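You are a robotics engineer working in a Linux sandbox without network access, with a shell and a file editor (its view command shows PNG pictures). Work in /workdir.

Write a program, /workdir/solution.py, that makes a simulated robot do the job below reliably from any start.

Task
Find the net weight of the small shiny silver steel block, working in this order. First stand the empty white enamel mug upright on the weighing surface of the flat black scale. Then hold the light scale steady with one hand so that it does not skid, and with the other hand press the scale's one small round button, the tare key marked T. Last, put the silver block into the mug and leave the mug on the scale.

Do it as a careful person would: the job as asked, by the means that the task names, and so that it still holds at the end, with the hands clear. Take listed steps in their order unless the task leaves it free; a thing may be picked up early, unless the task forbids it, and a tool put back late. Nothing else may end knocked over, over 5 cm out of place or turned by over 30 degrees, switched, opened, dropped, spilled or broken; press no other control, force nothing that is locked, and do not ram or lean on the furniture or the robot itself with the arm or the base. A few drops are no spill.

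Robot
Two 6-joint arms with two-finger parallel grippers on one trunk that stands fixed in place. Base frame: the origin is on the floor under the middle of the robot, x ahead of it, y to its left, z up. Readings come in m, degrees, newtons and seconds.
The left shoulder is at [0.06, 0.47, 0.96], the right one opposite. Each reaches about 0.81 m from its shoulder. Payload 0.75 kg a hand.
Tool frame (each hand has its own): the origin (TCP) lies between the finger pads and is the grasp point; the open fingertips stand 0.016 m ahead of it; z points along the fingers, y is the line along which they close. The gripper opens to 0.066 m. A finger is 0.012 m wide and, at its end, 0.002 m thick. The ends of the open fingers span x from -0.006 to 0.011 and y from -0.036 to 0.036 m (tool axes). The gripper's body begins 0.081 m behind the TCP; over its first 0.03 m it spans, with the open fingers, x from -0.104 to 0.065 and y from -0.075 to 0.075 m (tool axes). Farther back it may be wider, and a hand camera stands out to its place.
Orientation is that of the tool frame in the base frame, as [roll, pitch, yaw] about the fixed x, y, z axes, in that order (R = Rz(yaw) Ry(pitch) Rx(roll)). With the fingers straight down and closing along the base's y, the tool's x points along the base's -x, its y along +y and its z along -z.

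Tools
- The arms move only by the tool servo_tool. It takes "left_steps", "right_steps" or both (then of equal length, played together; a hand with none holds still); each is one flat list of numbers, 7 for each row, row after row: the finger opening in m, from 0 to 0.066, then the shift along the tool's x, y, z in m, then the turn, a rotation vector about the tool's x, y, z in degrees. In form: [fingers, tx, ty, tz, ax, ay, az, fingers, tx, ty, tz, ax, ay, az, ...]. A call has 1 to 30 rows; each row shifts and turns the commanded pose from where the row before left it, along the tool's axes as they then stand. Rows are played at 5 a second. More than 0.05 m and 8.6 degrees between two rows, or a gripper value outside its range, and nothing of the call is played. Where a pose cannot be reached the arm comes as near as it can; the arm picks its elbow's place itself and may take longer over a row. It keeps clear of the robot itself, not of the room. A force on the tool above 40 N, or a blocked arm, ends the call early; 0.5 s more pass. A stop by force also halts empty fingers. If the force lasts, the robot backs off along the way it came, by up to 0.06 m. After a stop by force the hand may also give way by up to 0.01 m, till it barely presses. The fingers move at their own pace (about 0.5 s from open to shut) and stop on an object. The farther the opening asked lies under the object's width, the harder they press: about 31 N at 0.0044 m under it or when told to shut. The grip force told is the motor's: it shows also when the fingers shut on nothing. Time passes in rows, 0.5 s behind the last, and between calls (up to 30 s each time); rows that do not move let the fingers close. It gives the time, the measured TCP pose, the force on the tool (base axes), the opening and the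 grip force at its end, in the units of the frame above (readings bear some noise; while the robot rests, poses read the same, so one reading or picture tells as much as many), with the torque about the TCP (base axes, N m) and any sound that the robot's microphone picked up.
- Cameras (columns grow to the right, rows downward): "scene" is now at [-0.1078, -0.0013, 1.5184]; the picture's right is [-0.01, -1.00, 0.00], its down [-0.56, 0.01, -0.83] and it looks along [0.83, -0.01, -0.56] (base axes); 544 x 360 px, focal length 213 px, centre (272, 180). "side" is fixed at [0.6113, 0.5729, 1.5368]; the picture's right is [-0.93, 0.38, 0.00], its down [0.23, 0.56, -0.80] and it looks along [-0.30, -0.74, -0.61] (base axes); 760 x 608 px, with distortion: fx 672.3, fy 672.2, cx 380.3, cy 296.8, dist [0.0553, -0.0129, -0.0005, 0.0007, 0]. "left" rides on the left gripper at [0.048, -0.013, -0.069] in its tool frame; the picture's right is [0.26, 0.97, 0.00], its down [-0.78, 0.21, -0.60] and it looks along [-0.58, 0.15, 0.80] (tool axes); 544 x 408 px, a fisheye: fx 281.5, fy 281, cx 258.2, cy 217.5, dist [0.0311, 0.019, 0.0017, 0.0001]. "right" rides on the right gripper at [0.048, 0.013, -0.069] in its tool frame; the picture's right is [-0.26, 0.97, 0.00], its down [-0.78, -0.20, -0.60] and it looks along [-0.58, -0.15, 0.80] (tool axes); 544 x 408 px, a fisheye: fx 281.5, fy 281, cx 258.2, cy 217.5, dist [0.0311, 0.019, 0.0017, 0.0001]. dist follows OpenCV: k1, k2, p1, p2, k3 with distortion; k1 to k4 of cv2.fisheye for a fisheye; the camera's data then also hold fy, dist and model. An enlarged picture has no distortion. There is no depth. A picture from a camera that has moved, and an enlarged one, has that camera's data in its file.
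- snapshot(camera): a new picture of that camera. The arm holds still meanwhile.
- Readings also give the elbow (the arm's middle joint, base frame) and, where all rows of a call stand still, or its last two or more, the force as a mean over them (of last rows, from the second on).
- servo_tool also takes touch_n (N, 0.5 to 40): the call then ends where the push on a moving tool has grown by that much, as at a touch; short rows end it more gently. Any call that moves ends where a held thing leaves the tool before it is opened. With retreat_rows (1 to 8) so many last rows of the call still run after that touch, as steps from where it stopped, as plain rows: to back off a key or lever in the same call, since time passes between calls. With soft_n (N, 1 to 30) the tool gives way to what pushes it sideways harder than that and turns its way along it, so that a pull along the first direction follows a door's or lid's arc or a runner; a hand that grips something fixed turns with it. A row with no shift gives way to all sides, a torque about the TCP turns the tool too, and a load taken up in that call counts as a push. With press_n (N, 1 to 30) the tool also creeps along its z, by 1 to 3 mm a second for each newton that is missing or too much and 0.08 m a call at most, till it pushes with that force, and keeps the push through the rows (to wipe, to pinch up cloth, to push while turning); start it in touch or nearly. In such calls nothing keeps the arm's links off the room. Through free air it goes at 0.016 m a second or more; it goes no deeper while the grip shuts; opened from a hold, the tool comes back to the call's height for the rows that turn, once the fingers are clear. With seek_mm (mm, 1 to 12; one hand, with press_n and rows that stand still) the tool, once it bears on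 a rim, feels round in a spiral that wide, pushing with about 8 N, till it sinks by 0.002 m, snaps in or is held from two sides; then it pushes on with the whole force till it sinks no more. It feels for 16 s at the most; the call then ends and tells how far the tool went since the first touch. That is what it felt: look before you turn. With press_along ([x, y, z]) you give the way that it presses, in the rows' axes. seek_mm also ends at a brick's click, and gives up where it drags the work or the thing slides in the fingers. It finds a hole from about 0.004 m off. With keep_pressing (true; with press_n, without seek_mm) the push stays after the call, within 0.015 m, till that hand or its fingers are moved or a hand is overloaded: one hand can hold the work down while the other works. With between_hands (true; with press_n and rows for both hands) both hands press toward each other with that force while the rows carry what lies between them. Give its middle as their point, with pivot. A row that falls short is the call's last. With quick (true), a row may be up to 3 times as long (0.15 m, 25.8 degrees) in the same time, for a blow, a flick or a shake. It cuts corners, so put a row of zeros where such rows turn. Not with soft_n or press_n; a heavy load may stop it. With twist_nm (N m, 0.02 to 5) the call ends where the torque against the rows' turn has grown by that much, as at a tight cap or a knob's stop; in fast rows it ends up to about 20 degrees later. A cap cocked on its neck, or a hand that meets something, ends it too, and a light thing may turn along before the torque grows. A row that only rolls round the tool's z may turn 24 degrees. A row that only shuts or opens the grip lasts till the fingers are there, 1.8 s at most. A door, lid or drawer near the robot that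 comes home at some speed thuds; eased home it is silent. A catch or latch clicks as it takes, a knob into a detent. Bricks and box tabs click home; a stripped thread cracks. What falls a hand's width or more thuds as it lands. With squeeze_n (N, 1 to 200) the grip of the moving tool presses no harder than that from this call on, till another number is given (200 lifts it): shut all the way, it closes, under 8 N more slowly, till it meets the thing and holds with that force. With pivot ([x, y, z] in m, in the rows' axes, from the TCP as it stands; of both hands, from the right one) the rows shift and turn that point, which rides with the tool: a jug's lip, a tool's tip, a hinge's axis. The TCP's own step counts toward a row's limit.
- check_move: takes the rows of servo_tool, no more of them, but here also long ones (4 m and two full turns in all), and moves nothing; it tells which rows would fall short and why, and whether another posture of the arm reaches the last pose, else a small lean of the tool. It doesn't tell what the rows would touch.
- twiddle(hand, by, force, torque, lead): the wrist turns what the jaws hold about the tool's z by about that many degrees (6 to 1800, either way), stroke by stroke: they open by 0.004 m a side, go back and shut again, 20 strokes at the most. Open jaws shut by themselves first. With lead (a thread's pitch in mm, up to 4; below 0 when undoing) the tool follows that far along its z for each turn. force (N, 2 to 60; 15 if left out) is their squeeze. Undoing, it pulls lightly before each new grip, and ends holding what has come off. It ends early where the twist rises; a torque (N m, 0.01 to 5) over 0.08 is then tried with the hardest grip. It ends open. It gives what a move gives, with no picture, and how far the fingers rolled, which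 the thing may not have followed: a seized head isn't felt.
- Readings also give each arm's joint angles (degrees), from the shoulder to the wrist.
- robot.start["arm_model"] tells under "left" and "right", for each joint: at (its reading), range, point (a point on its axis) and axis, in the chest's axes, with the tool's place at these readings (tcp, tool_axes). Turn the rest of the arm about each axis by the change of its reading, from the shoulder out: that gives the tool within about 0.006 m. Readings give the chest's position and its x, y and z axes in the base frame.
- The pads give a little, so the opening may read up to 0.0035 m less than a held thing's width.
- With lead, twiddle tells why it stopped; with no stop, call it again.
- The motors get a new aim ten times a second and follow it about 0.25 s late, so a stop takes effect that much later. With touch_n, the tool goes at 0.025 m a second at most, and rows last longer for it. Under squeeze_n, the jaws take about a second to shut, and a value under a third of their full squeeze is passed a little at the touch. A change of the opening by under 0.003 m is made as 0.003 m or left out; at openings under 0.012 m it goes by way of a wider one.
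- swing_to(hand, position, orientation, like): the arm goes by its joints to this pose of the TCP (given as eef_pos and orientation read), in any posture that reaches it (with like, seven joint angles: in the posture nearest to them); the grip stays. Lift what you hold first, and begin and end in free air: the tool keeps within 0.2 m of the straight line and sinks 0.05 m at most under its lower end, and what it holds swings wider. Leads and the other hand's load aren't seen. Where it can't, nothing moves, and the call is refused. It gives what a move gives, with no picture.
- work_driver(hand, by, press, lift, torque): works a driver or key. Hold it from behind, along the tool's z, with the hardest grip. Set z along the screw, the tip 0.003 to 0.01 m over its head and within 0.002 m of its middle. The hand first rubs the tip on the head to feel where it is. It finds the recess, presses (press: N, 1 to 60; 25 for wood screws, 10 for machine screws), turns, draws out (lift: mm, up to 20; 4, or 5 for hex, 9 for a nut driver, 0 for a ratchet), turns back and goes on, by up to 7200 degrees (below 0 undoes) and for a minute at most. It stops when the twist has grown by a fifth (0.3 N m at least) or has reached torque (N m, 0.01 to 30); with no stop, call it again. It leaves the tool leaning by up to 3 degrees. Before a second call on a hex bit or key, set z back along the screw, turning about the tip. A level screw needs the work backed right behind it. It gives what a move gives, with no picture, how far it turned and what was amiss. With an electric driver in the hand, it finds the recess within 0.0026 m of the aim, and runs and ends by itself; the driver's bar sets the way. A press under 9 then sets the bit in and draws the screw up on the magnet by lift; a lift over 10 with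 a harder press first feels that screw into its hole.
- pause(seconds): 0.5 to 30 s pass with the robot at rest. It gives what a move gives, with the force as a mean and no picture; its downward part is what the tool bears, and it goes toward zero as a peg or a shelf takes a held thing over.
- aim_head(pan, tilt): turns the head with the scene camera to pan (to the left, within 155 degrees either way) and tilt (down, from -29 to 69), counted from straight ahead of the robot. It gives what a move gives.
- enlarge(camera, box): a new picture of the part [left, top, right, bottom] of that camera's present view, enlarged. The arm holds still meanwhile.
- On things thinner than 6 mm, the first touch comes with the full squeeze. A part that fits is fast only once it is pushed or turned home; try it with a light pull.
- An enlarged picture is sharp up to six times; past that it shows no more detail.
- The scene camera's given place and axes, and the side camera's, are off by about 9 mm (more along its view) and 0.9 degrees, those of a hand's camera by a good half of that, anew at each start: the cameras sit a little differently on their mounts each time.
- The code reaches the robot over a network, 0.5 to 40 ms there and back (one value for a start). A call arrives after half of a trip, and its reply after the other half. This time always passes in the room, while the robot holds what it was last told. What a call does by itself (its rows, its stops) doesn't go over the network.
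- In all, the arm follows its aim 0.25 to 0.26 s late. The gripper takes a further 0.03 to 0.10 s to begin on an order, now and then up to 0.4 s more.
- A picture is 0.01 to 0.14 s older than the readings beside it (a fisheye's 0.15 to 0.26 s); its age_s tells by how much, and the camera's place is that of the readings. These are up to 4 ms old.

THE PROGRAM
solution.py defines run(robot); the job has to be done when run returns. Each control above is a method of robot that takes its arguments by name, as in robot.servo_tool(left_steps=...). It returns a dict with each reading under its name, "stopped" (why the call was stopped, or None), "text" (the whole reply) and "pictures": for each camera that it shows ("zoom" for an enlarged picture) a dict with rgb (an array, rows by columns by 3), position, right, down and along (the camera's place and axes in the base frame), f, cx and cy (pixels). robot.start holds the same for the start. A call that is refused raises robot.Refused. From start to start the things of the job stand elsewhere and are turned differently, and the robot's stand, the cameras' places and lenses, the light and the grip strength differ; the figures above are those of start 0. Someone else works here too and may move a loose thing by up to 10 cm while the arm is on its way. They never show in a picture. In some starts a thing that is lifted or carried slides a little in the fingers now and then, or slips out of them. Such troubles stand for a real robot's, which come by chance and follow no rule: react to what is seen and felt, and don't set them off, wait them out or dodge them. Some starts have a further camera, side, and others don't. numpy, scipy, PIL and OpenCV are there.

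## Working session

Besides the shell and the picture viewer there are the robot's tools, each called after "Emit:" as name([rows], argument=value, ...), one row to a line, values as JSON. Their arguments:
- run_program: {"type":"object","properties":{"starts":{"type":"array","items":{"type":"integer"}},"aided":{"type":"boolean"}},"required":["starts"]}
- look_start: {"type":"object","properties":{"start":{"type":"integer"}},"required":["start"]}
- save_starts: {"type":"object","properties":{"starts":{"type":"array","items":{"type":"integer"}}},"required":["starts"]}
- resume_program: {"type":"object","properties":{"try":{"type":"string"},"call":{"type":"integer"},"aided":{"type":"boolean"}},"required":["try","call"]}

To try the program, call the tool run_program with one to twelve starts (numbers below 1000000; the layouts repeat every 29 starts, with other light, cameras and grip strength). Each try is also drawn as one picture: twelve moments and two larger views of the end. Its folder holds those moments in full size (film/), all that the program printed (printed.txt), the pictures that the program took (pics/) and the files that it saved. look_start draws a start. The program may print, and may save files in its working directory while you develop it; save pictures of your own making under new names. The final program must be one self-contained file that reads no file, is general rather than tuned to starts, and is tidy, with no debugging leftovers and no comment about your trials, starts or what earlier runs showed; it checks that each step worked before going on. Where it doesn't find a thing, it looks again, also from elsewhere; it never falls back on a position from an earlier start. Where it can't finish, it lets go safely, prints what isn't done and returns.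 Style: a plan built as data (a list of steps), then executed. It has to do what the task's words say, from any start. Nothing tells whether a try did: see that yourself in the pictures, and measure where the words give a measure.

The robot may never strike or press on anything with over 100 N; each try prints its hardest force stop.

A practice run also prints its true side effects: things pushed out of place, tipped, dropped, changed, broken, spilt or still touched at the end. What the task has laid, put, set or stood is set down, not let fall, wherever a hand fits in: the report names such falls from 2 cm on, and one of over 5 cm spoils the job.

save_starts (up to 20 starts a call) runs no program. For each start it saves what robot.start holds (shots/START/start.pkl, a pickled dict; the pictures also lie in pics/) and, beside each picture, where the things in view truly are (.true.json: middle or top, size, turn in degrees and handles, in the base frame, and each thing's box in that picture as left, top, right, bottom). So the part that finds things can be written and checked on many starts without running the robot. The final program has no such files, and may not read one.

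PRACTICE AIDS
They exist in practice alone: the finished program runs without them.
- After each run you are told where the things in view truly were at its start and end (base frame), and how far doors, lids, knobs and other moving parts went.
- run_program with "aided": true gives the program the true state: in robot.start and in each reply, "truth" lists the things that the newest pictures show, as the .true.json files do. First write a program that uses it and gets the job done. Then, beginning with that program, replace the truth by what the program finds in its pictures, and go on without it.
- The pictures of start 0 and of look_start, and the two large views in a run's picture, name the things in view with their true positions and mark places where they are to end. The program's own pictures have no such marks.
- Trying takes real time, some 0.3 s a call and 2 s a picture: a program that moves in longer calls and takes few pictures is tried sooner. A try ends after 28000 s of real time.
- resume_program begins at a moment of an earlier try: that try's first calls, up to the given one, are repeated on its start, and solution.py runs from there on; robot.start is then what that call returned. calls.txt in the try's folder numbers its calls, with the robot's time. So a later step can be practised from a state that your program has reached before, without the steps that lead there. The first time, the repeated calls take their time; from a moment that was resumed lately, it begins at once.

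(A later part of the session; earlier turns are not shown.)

```bash
cd /workdir && ls && wc -l src/*.py && cat src/p1_vision.py
```

```text
b131.py
cal.py
counter
data.py
dev.py
disp.pkl
ds.py
e1.py
e10.py
e2.py
e3.py
e4.py
e5.py
e6.py
e7.py
e8.py
e9.py
ed.py
el.py
exp2.py
explib.py
fstat.py
hm.py
hv.py
kin.py
lag.py
lagstat.py
layouts.png
lib.py
mc.py
mk
mont.py
ms.py
ms2.py
ms3.py
ms4.py
ms5.py
ms6.py
ms7.py
ms8.py
mv.py
nv
o1.py
o2.py
o3.py
o4.py
o5.py
oh.py
old
pics
pv.py
rb.py
rd.py
rf.py
rh.py
runs
shots
sm
solution.py
src
start0
t1.py
t10.py
t11.py
t12.py
t13.py
t2.py
t3.py
t4.py
t5.py
t6.py
t7.py
t8.py
t9.py
tr.py
truth.py
v0.py
v1.py
v2.py
v3.py
v4.py
v5.py
v6.py
v7.py
vcore.py
zm.py
  405 src/p1_vision.py
  276 src/p2_arm.py
  342 src/p3_bench.py
  463 src/p4_job.py
 1486 total
"""Weighs a steel block in a mug: mug onto the scale, hold the scale and tare it, block into the mug.

The head camera finds the things roughly; the hand that is about to touch one measures it again with
its own camera. Hand poses are chosen by search against a model of the arms and of the bench.
Lengths are in metres and angles in radians, in the base frame unless said otherwise.
"""
from collections import Counter, namedtuple
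from copy import copy
from itertools import dropwhile, product

import cv2
import numpy as np
from scipy.ndimage import distance_transform_edt, gaussian_filter1d, map_coordinates
from scipy.spatial import cKDTree
from scipy.spatial.transform import Rotation

UP = np.array([0.0, 0.0, 1.0])
DEG = np.pi / 180
CORNERS = np.array([[1, 1, 0], [-1, 1, 0], [-1, -1, 0], [1, -1, 0]])
BENCH_Z = 0.90
WORK_MIDDLE = np.array([0.48, 0.05, BENCH_Z])
WORK_SPAN = (0.26, 0.42)

# A thing's own frame lies in the middle of its top; the mug's x points along its handle.
SCALE_SIZE = np.array([0.17, 0.22, 0.018])
SCALE_PAN = np.array([0.0, 0.018, 0.0])
SCALE_KEY = np.array([0.055, -0.086, 0.003])
SCALE_MARGIN = np.array([-0.056, -0.084, 0.0])
SCALE_DISPLAY = np.array([0.0, -0.086, 0.0003])
MUG_OUTER, MUG_INNER, MUG_HEIGHT, MUG_DEPTH = 0.043, 0.039, 0.08, 0.0765
BLOCK_SIZES = ((0.04, 0.03, 0.015), (0.04, 0.015, 0.03), (0.03, 0.015, 0.04))


class Setback(Exception):
    """A step did not go as intended and has to be tried anew."""


# ---------------------------------------------------------------------------------------- geometry

def turn(vector):
    return Rotation.from_rotvec(vector).as_matrix()


def turn_of(matrix):
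    return Rotation.from_matrix(matrix).as_rotvec()


def unit(v):
    return v / (np.linalg.norm(v, axis=-1, keepdims=True) + 1e-12)


def ray(angle):
    return np.stack([np.cos(angle), np.sin(angle), np.zeros_like(angle)], axis=-1)


def bearing(v):
    return np.arctan2(v[..., 1], v[..., 0])


def angle_between(a, b):
    return np.arccos(np.clip((a * b).sum(axis=-1), -1, 1))


def apart(a, b):
    """The distance between points as seen from above."""
    return np.linalg.norm((a - b)[..., :2], axis=-1)


class Pose:
    """A place and three axes, or a stack of them."""

    def __init__(self, p=(0, 0, 0), R=np.eye(3)):
        self.p, self.R = np.array(p, float), np.array(R, float)

    def __call__(self, points):
        moved = np.asarray(points) @ np.swapaxes(self.R, -1, -2)
        return moved + (self.p[:, None] if self.p.ndim == 2 and moved.ndim == 3 else self.p)

    def __mul__(self, other):
        return Pose(self(other.p), self.R @ other.R)

    def __getitem__(self, index):
        return Pose(self.p[index], self.R[index])

    def inverse(self):
        return Pose(-self.R.T @ self.p, self.R.T)

    def shifted(self, by):
        return Pose(self.p + by, self.R)

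    def nudged(self, x):
        return Pose(self.p + x[:3], turn(x[3:]) @ self.R)

    @property
    def yaw(self):
        return bearing(self.R[..., 0])


def level(p, yaw):
    return Pose(p, turn(UP * yaw))


def anchored(R, anchor, target):
    """The pose with axes R whose own point anchor lies at target."""
    return Pose(target - (R @ np.asarray(anchor)[..., None])[..., 0], R)


def combinations(*axes):
    """Every combination of the axes' values, as one flat array for each axis."""
    return [grid.ravel() for grid in np.meshgrid(*axes, indexing="ij")]


def lattice(*axes):
    return np.stack(np.meshgrid(*axes, indexing="ij"), axis=-1)


def box_points(low, high, counts=(2, 2, 2)):
    return lattice(*map(np.linspace, np.broadcast_to(low, 3), high, counts)).reshape(-1, 3)


def box_distance(local, middle, half):
    q = np.abs(local - middle) - half
    return np.linalg.norm(np.maximum(q, 0), axis=-1) + np.minimum(q.max(axis=-1), 0)


# ------------------------------------------------------------------------------------------ vision

# An outline of a model: a step (sign 1: higher outside, -1: higher inside) or a ridge (sign 0) of at
# least the given contrast in one of a view's maps.
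Edge = namedtuple("Edge", "channel sign contrast points outward along")
Kind = namedtuple("Kind", "name size edges yaws step")
Fit = namedtuple("Fit", "pose share count covariance")


def rounded_box(length, width, radius, step, middle=(0, 0, 0)):
    """Points on a level rounded rectangle, with their outward and running directions."""
    points, outward = [], []
    corners = CORNERS * [length / 2 - radius, width / 2 - radius, 0]
    for i, corner in enumerate(corners):
        side = corners[(i + 1) % 4] - corner
        on_arc, on_side = int(radius * np.pi / 2 / step), int(np.linalg.norm(side) / step)
        places = [(i + (k + 0.5) / on_arc, 0) for k in range(on_arc)]
        places += [(i + 1, (k + 1) / (on_side + 1)) for k in range(on_side)]
        for quarters, part in places:
            outward.append(ray(quarters * np.pi / 2))
            points.append(corner + part * side + radius * outward[-1])
    return np.array(points) + middle, np.array(outward), np.cross(UP, outward)


def block_kind(size, channel, sign):
    outline = Edge(channel, sign, 0.03, *rounded_box(size[0] - 0.0006, size[1] - 0.0006, 0, 0.003))
    return Kind("block", np.array(size), [outline], np.arange(0, 180, 10) * DEG, 0.0015)


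SCALE = Kind("scale", SCALE_SIZE,
             [Edge("warm", 1, 0.03, *rounded_box(0.168, 0.218, 0.02, 0.004, (0, 0, -0.0015))),
              Edge("light", -1, 0.03, *rounded_box(0.0602, 0.0242, 0, 0.003, SCALE_DISPLAY))],
             np.arange(0, 180, 4) * DEG, 0.004)
MUG = Kind("mug", np.array([2 * MUG_OUTER, 2 * MUG_OUTER, MUG_HEIGHT]),
           [Edge("blue", 0, 0.016, *rounded_box(0.086, 0.086, MUG_OUTER, 0.003))], np.zeros(1), 0.002)
BLOCKS_ON_BENCH = [block_kind(size, "dull", 1) for size in BLOCK_SIZES]
BLOCKS_ON_SCALE = [block_kind(size, "light", -1) for size in BLOCK_SIZES]


def camera_of(picture):
    return Pose(picture["position"], np.column_stack([picture[axis] for axis in ("right", "down", "along")]))


class View:
    """A picture as maps that bring out the things: tops that mirror the ceiling are less warm than wood."""

    def __init__(self, picture, camera):
        self.lens, self.camera = picture, camera
        rgb = cv2.GaussianBlur(picture["rgb"].astype(np.float32), (0, 0), 0.8) + 8
        red, green, blue = np.moveaxis(rgb, -1, 0)
        warm, light = np.log(red / blue), rgb.mean(axis=2) / 255
        self.maps = {"warm": warm, "light": light, "dull": warm - 0.2 * light, "red": np.log(red / green),
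                     "blue": np.log(2 * blue / (red + green)), "clear": np.ones_like(red)}

    def copy(self):
        twin = copy(self)
        twin.maps = {**self.maps, "clear": self.maps["clear"].copy()}
        return twin

    def project(self, points):
        x, y, z = np.moveaxis((np.asarray(points) - self.camera.p) @ self.camera.R, -1, 0)
        lens = self.lens
        if lens.get("model") == "fisheye":
            r = np.hypot(x, y) + 1e-12
            angle = np.arctan2(r, z)
            gain = angle * np.polyval([*lens["dist"][3::-1], 1.0], angle ** 2) / r
        else:
            gain = 1 / np.maximum(z, 1e-3)
        return np.stack([lens["cx"] + lens["f"] * x * gain, lens["cy"] + lens.get("fy", lens["f"]) * y * gain], axis=-1)

    def sample(self, channel, pixels):
        """A map's values at a two-dimensional array of pixels; NaN where the view is hidden."""
        u, v = np.moveaxis(np.clip(pixels - 0.5, -1e4, 1e4).astype(np.float32), -1, 0)
        values, clear = (cv2.remap(self.maps[name], u, v, cv2.INTER_LINEAR) for name in (channel, "clear"))
        return np.where(clear > 0.99, values, np.nan)

    def at(self, channel, points):
        return self.sample(channel, self.project(points))

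    def hide(self, points):
        """Leaves out the part of the picture that the hull of these points covers."""
        hull = cv2.convexHull(np.clip(self.project(points), -1e4, 1e4).astype(np.int32))
        cv2.fillConvexPoly(self.maps["clear"], hull, 0)
        cv2.polylines(self.maps["clear"], [hull], True, 0, 5)


def agreement(edge, inner, on, outer):
    """How well samples across an edge agree with it, from 0 to 1; hidden ones count a little."""
    contrast = edge.sign * (outer - inner) if edge.sign else on - (inner + outer) / 2
    return np.nan_to_num(np.clip(contrast / (4 * edge.contrast), 0, 1), nan=0.25)


def likely_poses(view, kind, middle, span, yaws):
    """The level poses around middle at which the kind's outline matches the picture best."""
    edge, step = kind.edges[0], kind.step
    pad = int(np.linalg.norm(edge.points, axis=1).max() / step) + 4
    rows, columns = (int(s / step) for s in span)
    ground = middle + step * lattice(np.arange(-rows - pad, rows + pad + 1),
                                     np.arange(-columns - pad, columns + pad + 1), [0])[:, :, 0]
    plan = view.at(edge.channel, ground + UP * edge.points[0, 2])

    def window(offset):
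        i, j = np.round(offset[:2] / step).astype(int) + pad
        return plan[i:i + 2 * rows + 1, j:j + 2 * columns + 1]

    every = slice(None, None, len(edge.points) // 50 + 1)
    scores = np.array([
        sum(agreement(edge, *(window(point + k * step * out) for k in (-2, 0, 2)))
            for point, out in zip(edge.points[every] @ R.T, edge.outward[every] @ R.T))
        for R in (turn(UP * yaw) for yaw in yaws)])
    for _ in range(3):
        k, i, j = np.unravel_index(scores.argmax(), scores.shape)
        yield level(ground[i + pad, j + pad], yaws[k])
        scores[:, max(i - 6, 0):i + 7, max(j - 6, 0):j + 7] = 0


def trace(view, edge, pose, reach):
    """Seeks the edge up to reach pixels to either side of where the pose puts it."""
    pixels = view.project(pose(edge.points))
    run = unit(view.project(pose(edge.points + 1e-4 * edge.along)) - pixels)
    normal = run[:, ::-1] * [1, -1]
    out = view.project(pose(edge.points + 1e-4 * edge.outward)) - pixels
    normal *= np.sign((out * normal).sum(axis=1))[:, None]
    steps = np.arange(-reach - 3, reach + 3.1, 0.5)
    across = pixels[:, None] + steps[:, None] * normal[:, None]
    profile = np.mean([view.sample(edge.channel, across + k * run[:, None]) for k in (-1.5, 0, 1.5)], axis=0)
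    if edge.sign:
        response = 2 * edge.sign * gaussian_filter1d(profile, 1.5, axis=1, order=1, truncate=3)
    else:
        response = gaussian_filter1d(profile, 3, axis=1, truncate=2) - gaussian_filter1d(profile, 8, axis=1, truncate=1.5)
    visible = np.isfinite(response[:, len(steps) // 2])
    response = np.nan_to_num(response)
    rated = response * (np.abs(steps) <= reach) / (1 + (steps / reach) ** 2)
    best = np.clip(rated.argmax(axis=1), 1, len(steps) - 2)
    a, b, c = (response[np.arange(len(pixels)), best + k] for k in (-1, 0, 1))
    offset = steps[best] + 0.25 * np.clip((c - a) / np.maximum(2 * b - a - c, 1e-9), -1, 1)
    return pixels + offset[:, None] * normal, normal, visible & (b > edge.contrast), visible


def fit(view, edges, pose, spread, reaches=(12, 8, 5, 3, 3)):
    """Moves a model onto its edges in the picture; spread tells how unsure its six freedoms are."""
    x, spread = np.zeros(6), np.array(spread, float)
    points = np.vstack([edge.points for edge in edges])
    for reach in reaches:
        target, normal, found, visible = map(np.concatenate, zip(*(trace(view, e, pose.nudged(x), reach) for e in edges)))

        def miss(x):
            return ((view.project(pose.nudged(x)(points)) - target) * normal).sum(axis=1)

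        for _ in range(4):
            r = miss(x)
            J = np.column_stack([(miss(x + 1e-5 * d) - r) / 1e-5 for d in np.eye(6)])
            weight = found / (1 + (r / (0.3 * reach)) ** 2) ** 2
            H = J.T @ (J * weight[:, None]) + np.diag(spread ** -2)
            x -= np.linalg.solve(H, J.T @ (weight * r) + x / spread ** 2)
    count = (found & (np.abs(miss(x)) < 1.5)).sum()
    return Fit(pose.nudged(x), count / max(visible.sum(), 1), count, np.linalg.inv(H))


def best_fit(view, kind, poses, spread):
    """The best fit from these poses, with or without the kind's inner edge, if enough shows to fix its place."""
    fits = []
    for pose, last in product(poses, range(len(kind.edges))):
        pixels = np.ptp(view.project(pose(np.eye(3) * (2 * kind.step + 0.1 * spread[3]))), axis=0).max()
        found = fit(view, kind.edges[:last + 1], pose, spread, np.geomspace(np.clip(pixels, 4, 24), 3, 5).round())
        doubt = np.sqrt(np.trace(found.covariance[:2, :2]))
        if found.share > 0.6 and found.count >= 20 and doubt < 0.003 + 0.015 * kind.size.max():
            fits.append(found)
    return max(fits, key=lambda f: f.share * f.count, default=None)


def locate(view, kind, middle, span, rise=0.002, tilt=0.002):
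    """Seeks a thing, turned any way, whose top lies around middle; rise and tilt are the doubts about that top."""
    return best_fit(view, kind, likely_poses(view, kind, middle, span, kind.yaws), [0.02, 0.02, rise, tilt, tilt, 0.1])


def relocate(view, kind, known, rise, tilt):
    """Seeks a thing near its known pose."""
    yaws = known.yaw + kind.yaws[:3] - kind.yaws[:3].mean()
    poses = [known, *likely_poses(view, kind, known.p, (0.035, 0.035), yaws)]
    return best_fit(view, kind, poses, [0.02, 0.02, rise, tilt, tilt, 0.02 + tilt])


def display_evidence(view, scale):
    """How much the picture speaks for the bright display lying where this pose of the scale puts it."""
    edge = SCALE.edges[1]
    face = np.nan_to_num(view.at("light", scale(edge.points - 0.003 * edge.outward)[None]), nan=0.3)
    found = fit(view, [edge], scale, [0.002, 0.002, 1e-4, 1e-3, 1e-3, 0.01], (6, 3))
    return (found.count / len(edge.points)) ** 2 + 0.2 * np.percentile(face, 30)


FONT = """
.+###+. .+##+.. .+###+. .+###+. ...+#+. +####+. .+###+. +#####+ .+###+. .+###+. ....... .+#++#+
+##+##+ +###+.. +#++##+ +#++##+ ..+###. +#+++.. +##++#+ .+++##+ +#+.+#+ +#++##+ ....... +#+.+#+
+#+.+#+ ++##+.. ++..+#+ ++..+#+ ..####. +#+.... +#+..+. ....#+. +#+.+#+ +#..+#+ ....... +#..+#+
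+#+.+#+ ..+#+.. ...+##. ..++#+. .+#+##. +####+. +#+##+. ...+#+. .+###+. +#+.+#+ ....... +#..+#+
+#+.+#+ ..+#+.. ..+##+. ..+##+. +#++##. +#++##+ +##+##+ ..+#+.. .####+. +#####+ .+++++. +#+.+#+
+#+.+#+ ..+#+.. .+##+.. ...+##+ ##++##+ ....+#+ +#+..#+ ..+#+.. +#..+#+ .++++#+ .+###+. .##+##+
+#+.+#+ ..+#+.. +##.... ++..+#+ +#####+ ++..+#+ +#+.+#+ ..##... +#..+#+ .+..+#+ ....... ..+++#+
.#####. ++###++ +##++++ +##+##+ ...+##. +##+##. +##+##+ .+#+... +##+##+ +##+##. ....... .++.+#.
.++#+.. +#####+ +#####+ .+###+. ....++. .+##+.. .+###+. .+#+... .+###+. .+##+.. ....... .+###+.
"""
GLYPHS = dict(zip("0123456789-g", np.array([[".+#".index(dot) for dot in word] for word in FONT.split()]).reshape(9, 12, 7).swapaxes(0, 1)))


def standardised(cells):
    flat = cells.reshape(len(cells), -1)
    return unit(flat - flat.mean(axis=1, keepdims=True))


def read_display(view, scale):
    """The grams on the display, by the centred line of glyphs that fits it best; None if none fits well."""
    frame = fit(view, SCALE.edges[1:], scale, [0.003, 0.003, 0.001, 0.005, 0.005, 0.02], (8, 5, 3))
    rows, columns = lattice(np.linspace(0.34, -0.34, 18), np.linspace(-0.465, 0.465, 14)).T.swapaxes(1, 2)
    shifts = box_points([-0.001, -0.001, 0], [0.001, 0.001, 0], (5, 5, 1))[:, None, None]
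    lines = []
    for form in ("0 g", "00 g", "000 g", "0000 g", "-0 g", "-00 g", "-000 g"):
        widths = np.array([{"0": 0.556, "-": 0.333, " ": 0.278, "g": 0.611}[sign] for sign in form])
        size, text, matches = min(0.0216, 0.0518 / widths.sum()), "", []
        for sign, width, middle in zip(form, widths, np.cumsum(widths) - widths / 2 - widths.sum() / 2):
            if sign != " ":
                cell = size * np.dstack([middle + width * columns, rows + (-0.085 if sign == "g" else 0.097), 0 * rows])
                ink = -view.at("light", frame.pose(SCALE_DISPLAY + cell + shifts).reshape(len(shifts), -1, 3))
                names = "0123456789" if sign == "0" else sign
                match = standardised(ink.reshape(-1, 9, 2, 7, 2).mean(axis=(2, 4))) @ standardised(np.array([GLYPHS[n] for n in names])).T
                match = np.nan_to_num(match).max(axis=0)
                text += names[match.argmax()]
                matches.append(match.max())
        lines.append((min(matches), text))
    match, text = max(lines)
    return int(text[:-1]) if match > 0.65 else None


def mark_bench(view):
    """Adds two maps to a view from above: the bare top and the bulky things on it. What was hidden counts as bare."""
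    maps = view.maps
    ground = WORK_MIDDLE + lattice(np.arange(-0.12, 0.15, 0.01), np.arange(-0.35, 0.35, 0.01), [0])[:, :, 0]
    warm, red, light = (np.nanmedian(view.at(name, ground)) for name in ("warm", "red", "light"))
    wood = (maps["warm"] > 0.55 * warm) & (np.abs(maps["red"] - red / warm * maps["warm"]) < 0.12)
    wood &= maps["light"] > 0.4 * light
    outline = max(cv2.findContours(wood.astype(np.uint8), cv2.RETR_EXTERNAL, cv2.CHAIN_APPROX_SIMPLE)[0], key=cv2.contourArea)
    top = cv2.erode(cv2.fillConvexPoly(np.zeros(wood.shape, np.uint8), cv2.convexHull(outline), 1), np.ones((7, 7)))
    bare = wood | ((top > 0) & (maps["clear"] == 0))
    foreign = cv2.morphologyEx(top * ~bare, cv2.MORPH_OPEN, np.ones((5, 5)))
    _, labels, stats, _ = cv2.connectedComponentsWithStats(foreign)
    block_area = cv2.contourArea(cv2.convexHull(view.project(WORK_MIDDLE + box_points(0, [0.06, 0.06, 0.02])).astype(np.float32)))
    maps["bare"], maps["clear"] = bare.astype(np.float32), np.ones_like(maps["clear"])
    maps["bulky"] = (foreign * (stats[labels, cv2.CC_STAT_AREA] > block_area)).astype(np.float32)


def handle_bearing(view, rim):
    """The direction in which the handle, less warm than what lies behind it, leaves the mug."""
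    bearings = np.arange(0, 360, 4) * DEG
    arch = np.array([[0.052, 0, -0.012], [0.058, 0, -0.012], [0.064, 0, -0.015], [0.069, 0, -0.021], [0.072, 0, -0.028]])
    middle, left, right = (view.at("warm", [level(rim, b)(arch + [0, y, 0]) for b in bearings]) for y in (0, 0.014, -0.014))
    contrast = np.nan_to_num(np.clip((left + right) / 2 - middle, -0.05, 0.2)).mean(axis=1)
    return bearings[gaussian_filter1d(contrast, 1, mode="wrap").argmax()]


def finger_edge(opening):
    """The silhouette of both fingers' ends for the hand's own camera, in the tool frame."""
    lines = []
    for s in (1, -1):
        front, back = [0.0085, s * (opening / 2 + 0.0014), 0.016], [-0.0014, s * opening / 2, 0.016]
        for start, along, outward, lengths in (
                (front, [0.198, s * 0.445, -1], [0, s, 0.4], np.linspace(0.002, 0.04, 20)),
                (back, [-0.379, s * 0.108, -1], [-1, -s, 0.3], np.linspace(0.002, 0.04, 20)),
                (back, [1, 0, 0], [0, 0, 1], np.linspace(0.002, 0.008, 5))):
            lines += [(start + d * np.array(along), outward, along) for d in lengths]
    return Edge("light", 1, 0.04, *np.swapaxes(lines, 0, 1))


def fit_mount(picture, mount, opening):
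    """The camera's true place in the tool frame, from where it sees the fingers."""
    view, edge = View(picture, mount), finger_edge(opening)
    shifts = lattice(*[np.arange(-0.018, 0.0181, 0.0015)] * 3).reshape(-1, 1, 3)
    inner, outer = (view.at("light", (edge.points + k * edge.outward)[::2] + shifts) for k in (-0.001, 0.001))
    best = shifts[agreement(edge, inner, None, outer).sum(axis=1).argmax(), 0]
    found = fit(view, [edge], Pose(best), [0.003] * 3 + [0.006] * 3, (8, 6, 4, 3))
    return found._replace(pose=found.pose.inverse() * mount)
```

```bash
cd /workdir && cat src/p2_arm.py
```

```text
# -------------------------------------------------------------------------------------------- arms

SHOULDERS = {"left": np.array([0.06, 0.47, 0.96]), "right": np.array([0.06, -0.47, 0.96])}
UPPER_ARM, FOREARM, HAND = 0.3059, 0.30, 0.20
EASY_REACH, FULL_REACH = 0.572, 0.600  # from the shoulder to the wrist
WIDE, FULL_SQUEEZE = 0.066, 200
TIP = np.array([0.0035, 0.0, 0.016])
TRAVEL_Z = 1.06
RIGHT_HAND = np.vstack([
    box_points((-0.019, -0.075, -0.102), (0.019, 0.075, -0.075), (2, 9, 2)),     # the fingers' rail
    box_points((0.044, 0.005, -0.094), (0.064, 0.025, -0.075)),                  # the camera
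    box_points((-0.112, -0.025, -0.14), (-0.035, 0.025, -0.092), (4, 3, 2)),     # the bracket opposite it
    box_points((-0.035, -0.035, -0.23), (0.035, 0.035, -0.11), (3, 3, 4))])      # the wrist
HAND_BODIES = {"left": RIGHT_HAND * [1, -1, 1], "right": RIGHT_HAND}

# Angles run from the base's swing over shoulder, elbow, forearm twist and wrist bend to the tool's roll.
Posture = namedtuple("Posture", "angles wrist elbow axes stretch")


def ramp(value, easy, limit):
    """A cost that is nil up to easy, one at the limit and endless past it."""
    part = (value - easy) / (limit - easy)
    return np.where(part > 1, np.inf, np.maximum(part, 0) ** 2)


def attitude(heading, pitch=0.0, bank=0.0):
    """Tool axes with the fingers down and the camera behind them, then leaned ahead and aside."""
    angles = np.stack(np.broadcast_arrays(heading, -pitch, bank), axis=-1)
    return Rotation.from_euler("ZYX", angles).as_matrix() * [-1, 1, -1]


def finger_points(opening, count=10):
    """Points on the edges of the two fingers, in the tool frame."""
    d = 0.07 * np.linspace(0, 1, count) ** 1.3
    front, back, thickness = 0.0085 + 0.198 * d, -0.0014 - 0.379 * d, 0.0014 + np.minimum(0.445 * d, 0.03)
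    edges = [(front, 0), (back, 0.108 * d), (front, thickness), (back, thickness)]
    return np.array([np.vstack([np.column_stack(np.broadcast_arrays(x, s * (opening / 2 + y), TIP[2] - d))
                                for x, y in edges]) for s in (1, -1)])


def backed_off(pose, distance):
    """The pose that far back on the way in, which runs between the vertical and the fingers."""
    return pose.shifted(distance * unit(UP - pose.R[..., 2]))


class Arm:
    """One arm. Its readings come from the motors, so poses are corrected by the joint offsets learnt from pictures."""

    def __init__(self, robot, side):
        self.robot, self.side, self.shoulder = robot, side, SHOULDERS[side]
        self.clicks = 0
        self.take(robot.start)
        self.aim, self.opening, self.squeeze = self.reading, self.width, FULL_SQUEEZE
        self.offsets, self.doubt = np.zeros(5), np.diag(np.array([0.7, 2.5, 2, 2, 3]) * DEG) ** 2
        picture = robot.start["pictures"][side]
        self.mount = Fit(self.reading.inverse() * camera_of(picture), 0, 0, None)
        self.calibrate(picture)
        self.home = Pose(self.shoulder + [0.19, 0, 0.2], attitude(0.0))

    def take(self, reply):
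        angles = Rotation.from_euler("xyz", reply[self.side + "_orientation"], degrees=True)
        self.reading, self.width = Pose(reply[self.side + "_eef_pos"], angles.as_matrix()), reply[self.side + "_width"]
        self.clicks += "click" in reply["text"].partition("heard")[2]

    # The model; it takes one pose or a stack of them.

    def posture(self, pose):
        wrist = pose.p - HAND * pose.R[..., 2]
        span = wrist - self.shoulder
        stretch = np.linalg.norm(span, axis=-1)
        fold = np.arccos(np.clip((stretch ** 2 - UPPER_ARM ** 2 - FOREARM ** 2) / (2 * UPPER_ARM * FOREARM), -1, 1))
        lean = angle_between(unit(span), UP) - np.arctan2(FOREARM * np.sin(fold), UPPER_ARM + FOREARM * np.cos(fold))
        forearm = Rotation.from_euler("ZY", np.stack([bearing(span), lean + fold], axis=-1)).as_matrix()
        hand = np.swapaxes(forearm, -1, -2) @ pose.R
        angles = [bearing(span), lean, fold, bearing(hand[..., 2]), angle_between(hand[..., 2], UP),
                  np.arctan2(hand[..., 2, 1], -hand[..., 2, 0])]
        hinge = unit(np.cross(forearm[..., 2], pose.R[..., 2]))
        axes = np.stack(np.broadcast_arrays(UP, forearm[..., 1], forearm[..., 2], hinge, pose.R[..., 2]), axis=-1)
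        return Posture(np.stack(angles, axis=-1), wrist, wrist - FOREARM * forearm[..., 2], axes, stretch)

    def pose_at(self, angles):
        swing, lean, fold, *hand = angles
        upper, forearm = (Rotation.from_euler("ZY", [swing, pitch]).as_matrix() for pitch in (lean, lean + fold))
        R = forearm @ Rotation.from_euler("ZYZ", hand).as_matrix()
        return Pose(self.shoulder + UPPER_ARM * upper[:, 2] + FOREARM * forearm[:, 2] + HAND * R[:, 2], R)

    @property
    def pose(self):
        return Pose(self.reading.p, turn(self.posture(self.reading).axes @ self.offsets) @ self.reading.R)

    @property
    def camera(self):
        return self.pose * self.mount.pose

    def command_for(self, pose):
        return Pose(pose.p, turn(-self.posture(pose).axes @ self.offsets) @ pose.R)

    def neutral(self, place):
        return attitude(bearing(place - self.shoulder))

    def deflection(self, pose):
        """The turn from the attitude in which the wrist is not twisted; paths are straight in it."""
        return turn_of(np.swapaxes(self.neutral(pose.p), -1, -2) @ pose.R)

    def within_reach(self, pose, reach=FULL_REACH):
        span = pose.p - HAND * pose.R[..., 2] - self.shoulder
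        flat = span * [1, 1, 0]
        excess = np.linalg.norm(flat, axis=-1) - np.sqrt(np.maximum(reach ** 2 - span[..., 2] ** 2, 0.01))
        return pose.shifted(-unit(flat) * np.maximum(excess, 0)[..., None])

    def strain(self, pose):
        """How near the pose is to the ends of the joints' ranges."""
        command = self.command_for(pose)
        joints = self.posture(command)
        twist, bend, roll = np.abs(np.moveaxis(joints.angles[..., 3:], -1, 0)) / DEG
        roll = np.maximum(roll, np.linalg.norm(self.deflection(command), axis=-1) / DEG)
        return (2 * ramp(joints.stretch, 0.53, FULL_REACH) + 6 * ramp(joints.stretch, EASY_REACH, FULL_REACH - 0.002)
                + ramp(joints.stretch, 0.32, 0.2) + ramp(bend, 105, 122) + ramp(bend, 30, 10) + ramp(twist, 40, 100) + ramp(roll, 90, 165))

    def effort(self, pose, hover):
        """The strain in the pose and on the way in to it."""
        return 0.7 * self.strain(pose) + 0.5 * self.strain(backed_off(pose, hover))

    def shape(self, pose, opening):
        """Points on the fingers, and on the rest of the hand and the forearm."""
        joints = self.posture(pose)
        line = np.moveaxis(np.linspace(joints.wrist, joints.elbow, 7), 0, -2)
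        forearm = [line + 0.035 * side[..., None, :] for side in (UP, -UP, joints.axes[..., 1], -joints.axes[..., 1])]
        return pose(finger_points(opening).reshape(-1, 3)), np.concatenate([pose(HAND_BODIES[self.side]), *forearm], axis=-2)

    # Looking.

    def calibrate(self, picture):
        if self.width > WIDE - 0.002 and self.mount.share < 0.9:
            self.mount = max(self.mount, fit_mount(picture, self.mount.pose, self.width), key=lambda f: f.count)

    def view(self):
        self.take(self.robot.pause(seconds=0.5))
        picture = self.robot.snapshot(camera=self.side)["pictures"][self.side]
        self.calibrate(picture)
        view = View(picture, self.camera)
        for finger in finger_points(self.width):
            view.hide(self.pose(finger))
        return view

    def lean_doubt(self):
        axes = self.posture(self.reading).axes
        return np.sqrt(np.diag(axes @ self.doubt @ axes.T)[:2].max()) + 0.3 * DEG

    def learn_lean(self, seen, yaw):
        """Updates the joint offsets from the fit of a level thing of known yaw; slanted sights count less."""
        axes = self.posture(self.reading).axes
        slant = np.sin(angle_between(unit(self.camera.p - seen.pose.p), UP))
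        noise = 2 * seen.covariance[3:, 3:] + np.diag(np.array([0.3, 0.3, 1.5]) * DEG + 1.5 * DEG * slant ** 2) ** 2
        gain = self.doubt @ axes.T @ np.linalg.inv(axes @ self.doubt @ axes.T + noise)
        self.offsets += gain @ turn_of(turn(UP * yaw) @ seen.pose.R.T)
        self.doubt -= gain @ axes @ self.doubt

    # Moving.

    def between(self, start, goal, pace):
        """Commands from start to goal, at most pace and 7 degrees apart."""
        def at(parts):
            places = start.p + parts[:, None] * (goal.p - start.p)
            turns = self.deflection(start) + parts[:, None] * (self.deflection(goal) - self.deflection(start))
            reach = np.interp(parts, [0, 1], [self.posture(end).stretch for end in (start, goal)])
            return self.within_reach(Pose(places, self.neutral(places) @ turn(turns)), np.maximum(reach, EASY_REACH))

        parts = np.linspace(0, 1, 101)
        fine = at(parts)
        moves = np.linalg.norm(np.diff(fine.p, axis=0), axis=1) / pace
        turns = np.linalg.norm(turn_of(fine.R[1:] @ np.swapaxes(fine.R[:-1], 1, 2)), axis=1) / (7 * DEG)
        effort = np.cumsum([0, *np.maximum(moves, turns) + 1e-9])
        return list(at(np.interp(np.linspace(0, effort[-1], int(effort[-1]) + 2)[1:], effort, parts)))

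    def play(self, commands, **options):
        """Plays the commands. In an outstretched arm, friction alone can read as an overload: there it goes on twice."""
        resumed = 0
        while commands:
            rows = []
            for command in commands[:30]:
                step, self.aim = self.aim.inverse() * command, command
                rows += [np.clip(self.opening, 0, WIDE), *step.p, *turn_of(step.R) / DEG]
            reply = self.robot.servo_tool(**{self.side + "_steps": [float(v) for v in rows]}, **options)
            self.take(reply)
            if not reply["stopped"]:
                commands = commands[30:]
                continue
            self.aim, resumed = self.reading, resumed + 1
            if resumed > 2 or "force" not in reply["stopped"] or self.posture(self.reading).stretch < EASY_REACH:
                raise Setback(f"the {self.side} arm was stopped: {reply['stopped']}")
            nearest = np.argmin([np.linalg.norm(command.p - self.aim.p) for command in commands[:30]])
            commands = self.between(self.aim, commands[nearest], 0.006) + commands[nearest + 1:]

    def go(self, *stations, pace=0.04):
        """Moves the command through the stations, with a short halt at each so as not to cut corners."""
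        commands = []
        for station in stations:
            commands += commands[-1:] * 2 + self.between((commands or [self.aim])[-1], station, pace)
        self.play(commands)

    def raised(self, pose):
        lowest = min(points[:, 2].min() for points in self.shape(pose, WIDE))
        return self.within_reach(pose.shifted(UP * max(TRAVEL_Z - lowest, 0)), EASY_REACH)

    def travel(self, goal, opening=None, pace=0.04):
        """Goes up, across above everything and down to the goal."""
        self.opening = self.opening if opening is None else opening
        self.go(self.raised(self.aim), self.raised(self.command_for(goal)), pace=pace)
        self.nudge(goal, pace)

    def nudge(self, goal, pace=0.012):
        """Moves to a near goal, allowing for how each soft joint trails its command in the way that it has to turn."""
        wanted, now, aimed = (self.posture(pose).angles for pose in (self.within_reach(self.command_for(goal)), self.reading, self.aim))
        lag, lever = aimed - now, apart(self.reading.p, self.shoulder)
        forward = np.maximum(lag, np.array([0.1, -0.5, 0, 0.1, 0.1, 0.1]) * DEG)
        backward = np.minimum(lag, np.array([-0.1, -3.3 * lever, -0.7, -0.1, -0.2, -0.1]) * DEG)
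        lag = np.select([wanted - now > 0.1 * DEG, wanted - now < -0.1 * DEG], [forward, backward], lag)
        taut = self.between(self.aim, self.pose_at(now + lag), 0.04)
        self.play(taut + self.between(taut[-1], self.pose_at(wanted + lag), pace))

    def settle(self):
        """Centres the command in the play of the joints' friction, so that the arm does not creep."""
        lag = np.array([0, -0.2 - 2 * apart(self.reading.p, self.shoulder), -0.4, 0, 0, 0]) * DEG
        self.go(self.pose_at(self.posture(self.reading).angles + lag))

    @property
    def bearing_on(self):
        """How far the hand is above its command; it hangs below it unless something bears it."""
        return self.reading.p[2] - self.aim.p[2]

    def height_over(self, goal):
        return (self.pose(TIP) - goal(TIP))[2]

    def approach(self, goal, stages=(0.025, 0.01, 0.003, 0)):
        """Creeps down to the goal until it is there or touches something; returns the height that it lacks."""
        climb = (backed_off(goal, 1).p - goal.p)[2]
        for stage in stages:
            for _ in range(2 if stage else 5):
                station = backed_off(goal, np.clip(self.height_over(goal) / climb, -0.003, stage))
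                if np.linalg.norm(station(TIP) - self.pose(TIP)) < 0.0015 + 0.25 * stage or self.bearing_on > 0.003:
                    break
                self.nudge(station)
        return self.height_over(goal)

    def press(self, goal, depth, until_click=False):
        """Goes down on the goal in small steps until the command lies that deep under the hand; tells of a click."""
        clicks = self.clicks
        for _ in range(16):
            if self.bearing_on > depth or (until_click and self.clicks > clicks):
                return self.clicks > clicks
            if self.height_over(goal) < -0.011:
                break
            aside = (goal(TIP) - self.pose(TIP)) * [1, 1, 0] * (self.bearing_on < 0)
            self.nudge(self.pose.shifted(unit(aside) * max(np.linalg.norm(aside) - 0.002, 0) - 0.003 * UP), pace=0.002)
        raise Setback(f"the {self.side} hand found nothing to press on")

    def grip(self, opening, squeeze=FULL_SQUEEZE):
        options = {} if squeeze == self.squeeze else {"squeeze_n": squeeze}
        self.opening, self.squeeze = opening, squeeze
        self.play([self.aim] * (3 if squeeze == FULL_SQUEEZE else 7), **options)

    def park(self):
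        """Withdraws to beside the shoulder, where the head's view of the bench is free."""
        if self.aim is self.home:
            return
        if self.aim.p[2] < TRAVEL_Z + 0.05:
            self.nudge(backed_off(self.pose, 0.05))
            self.opening = WIDE
            self.go(self.raised(self.aim), self.home)
        angles = Rotation.from_matrix(self.home.R).as_euler("xyz", degrees=True)
        self.take(self.robot.swing_to(hand=self.side, position=self.home.p.tolist(), orientation=angles.tolist(),
                                      like=[0, 0, 0, 70, 0, 110, 0]))
        self.aim = self.home
```

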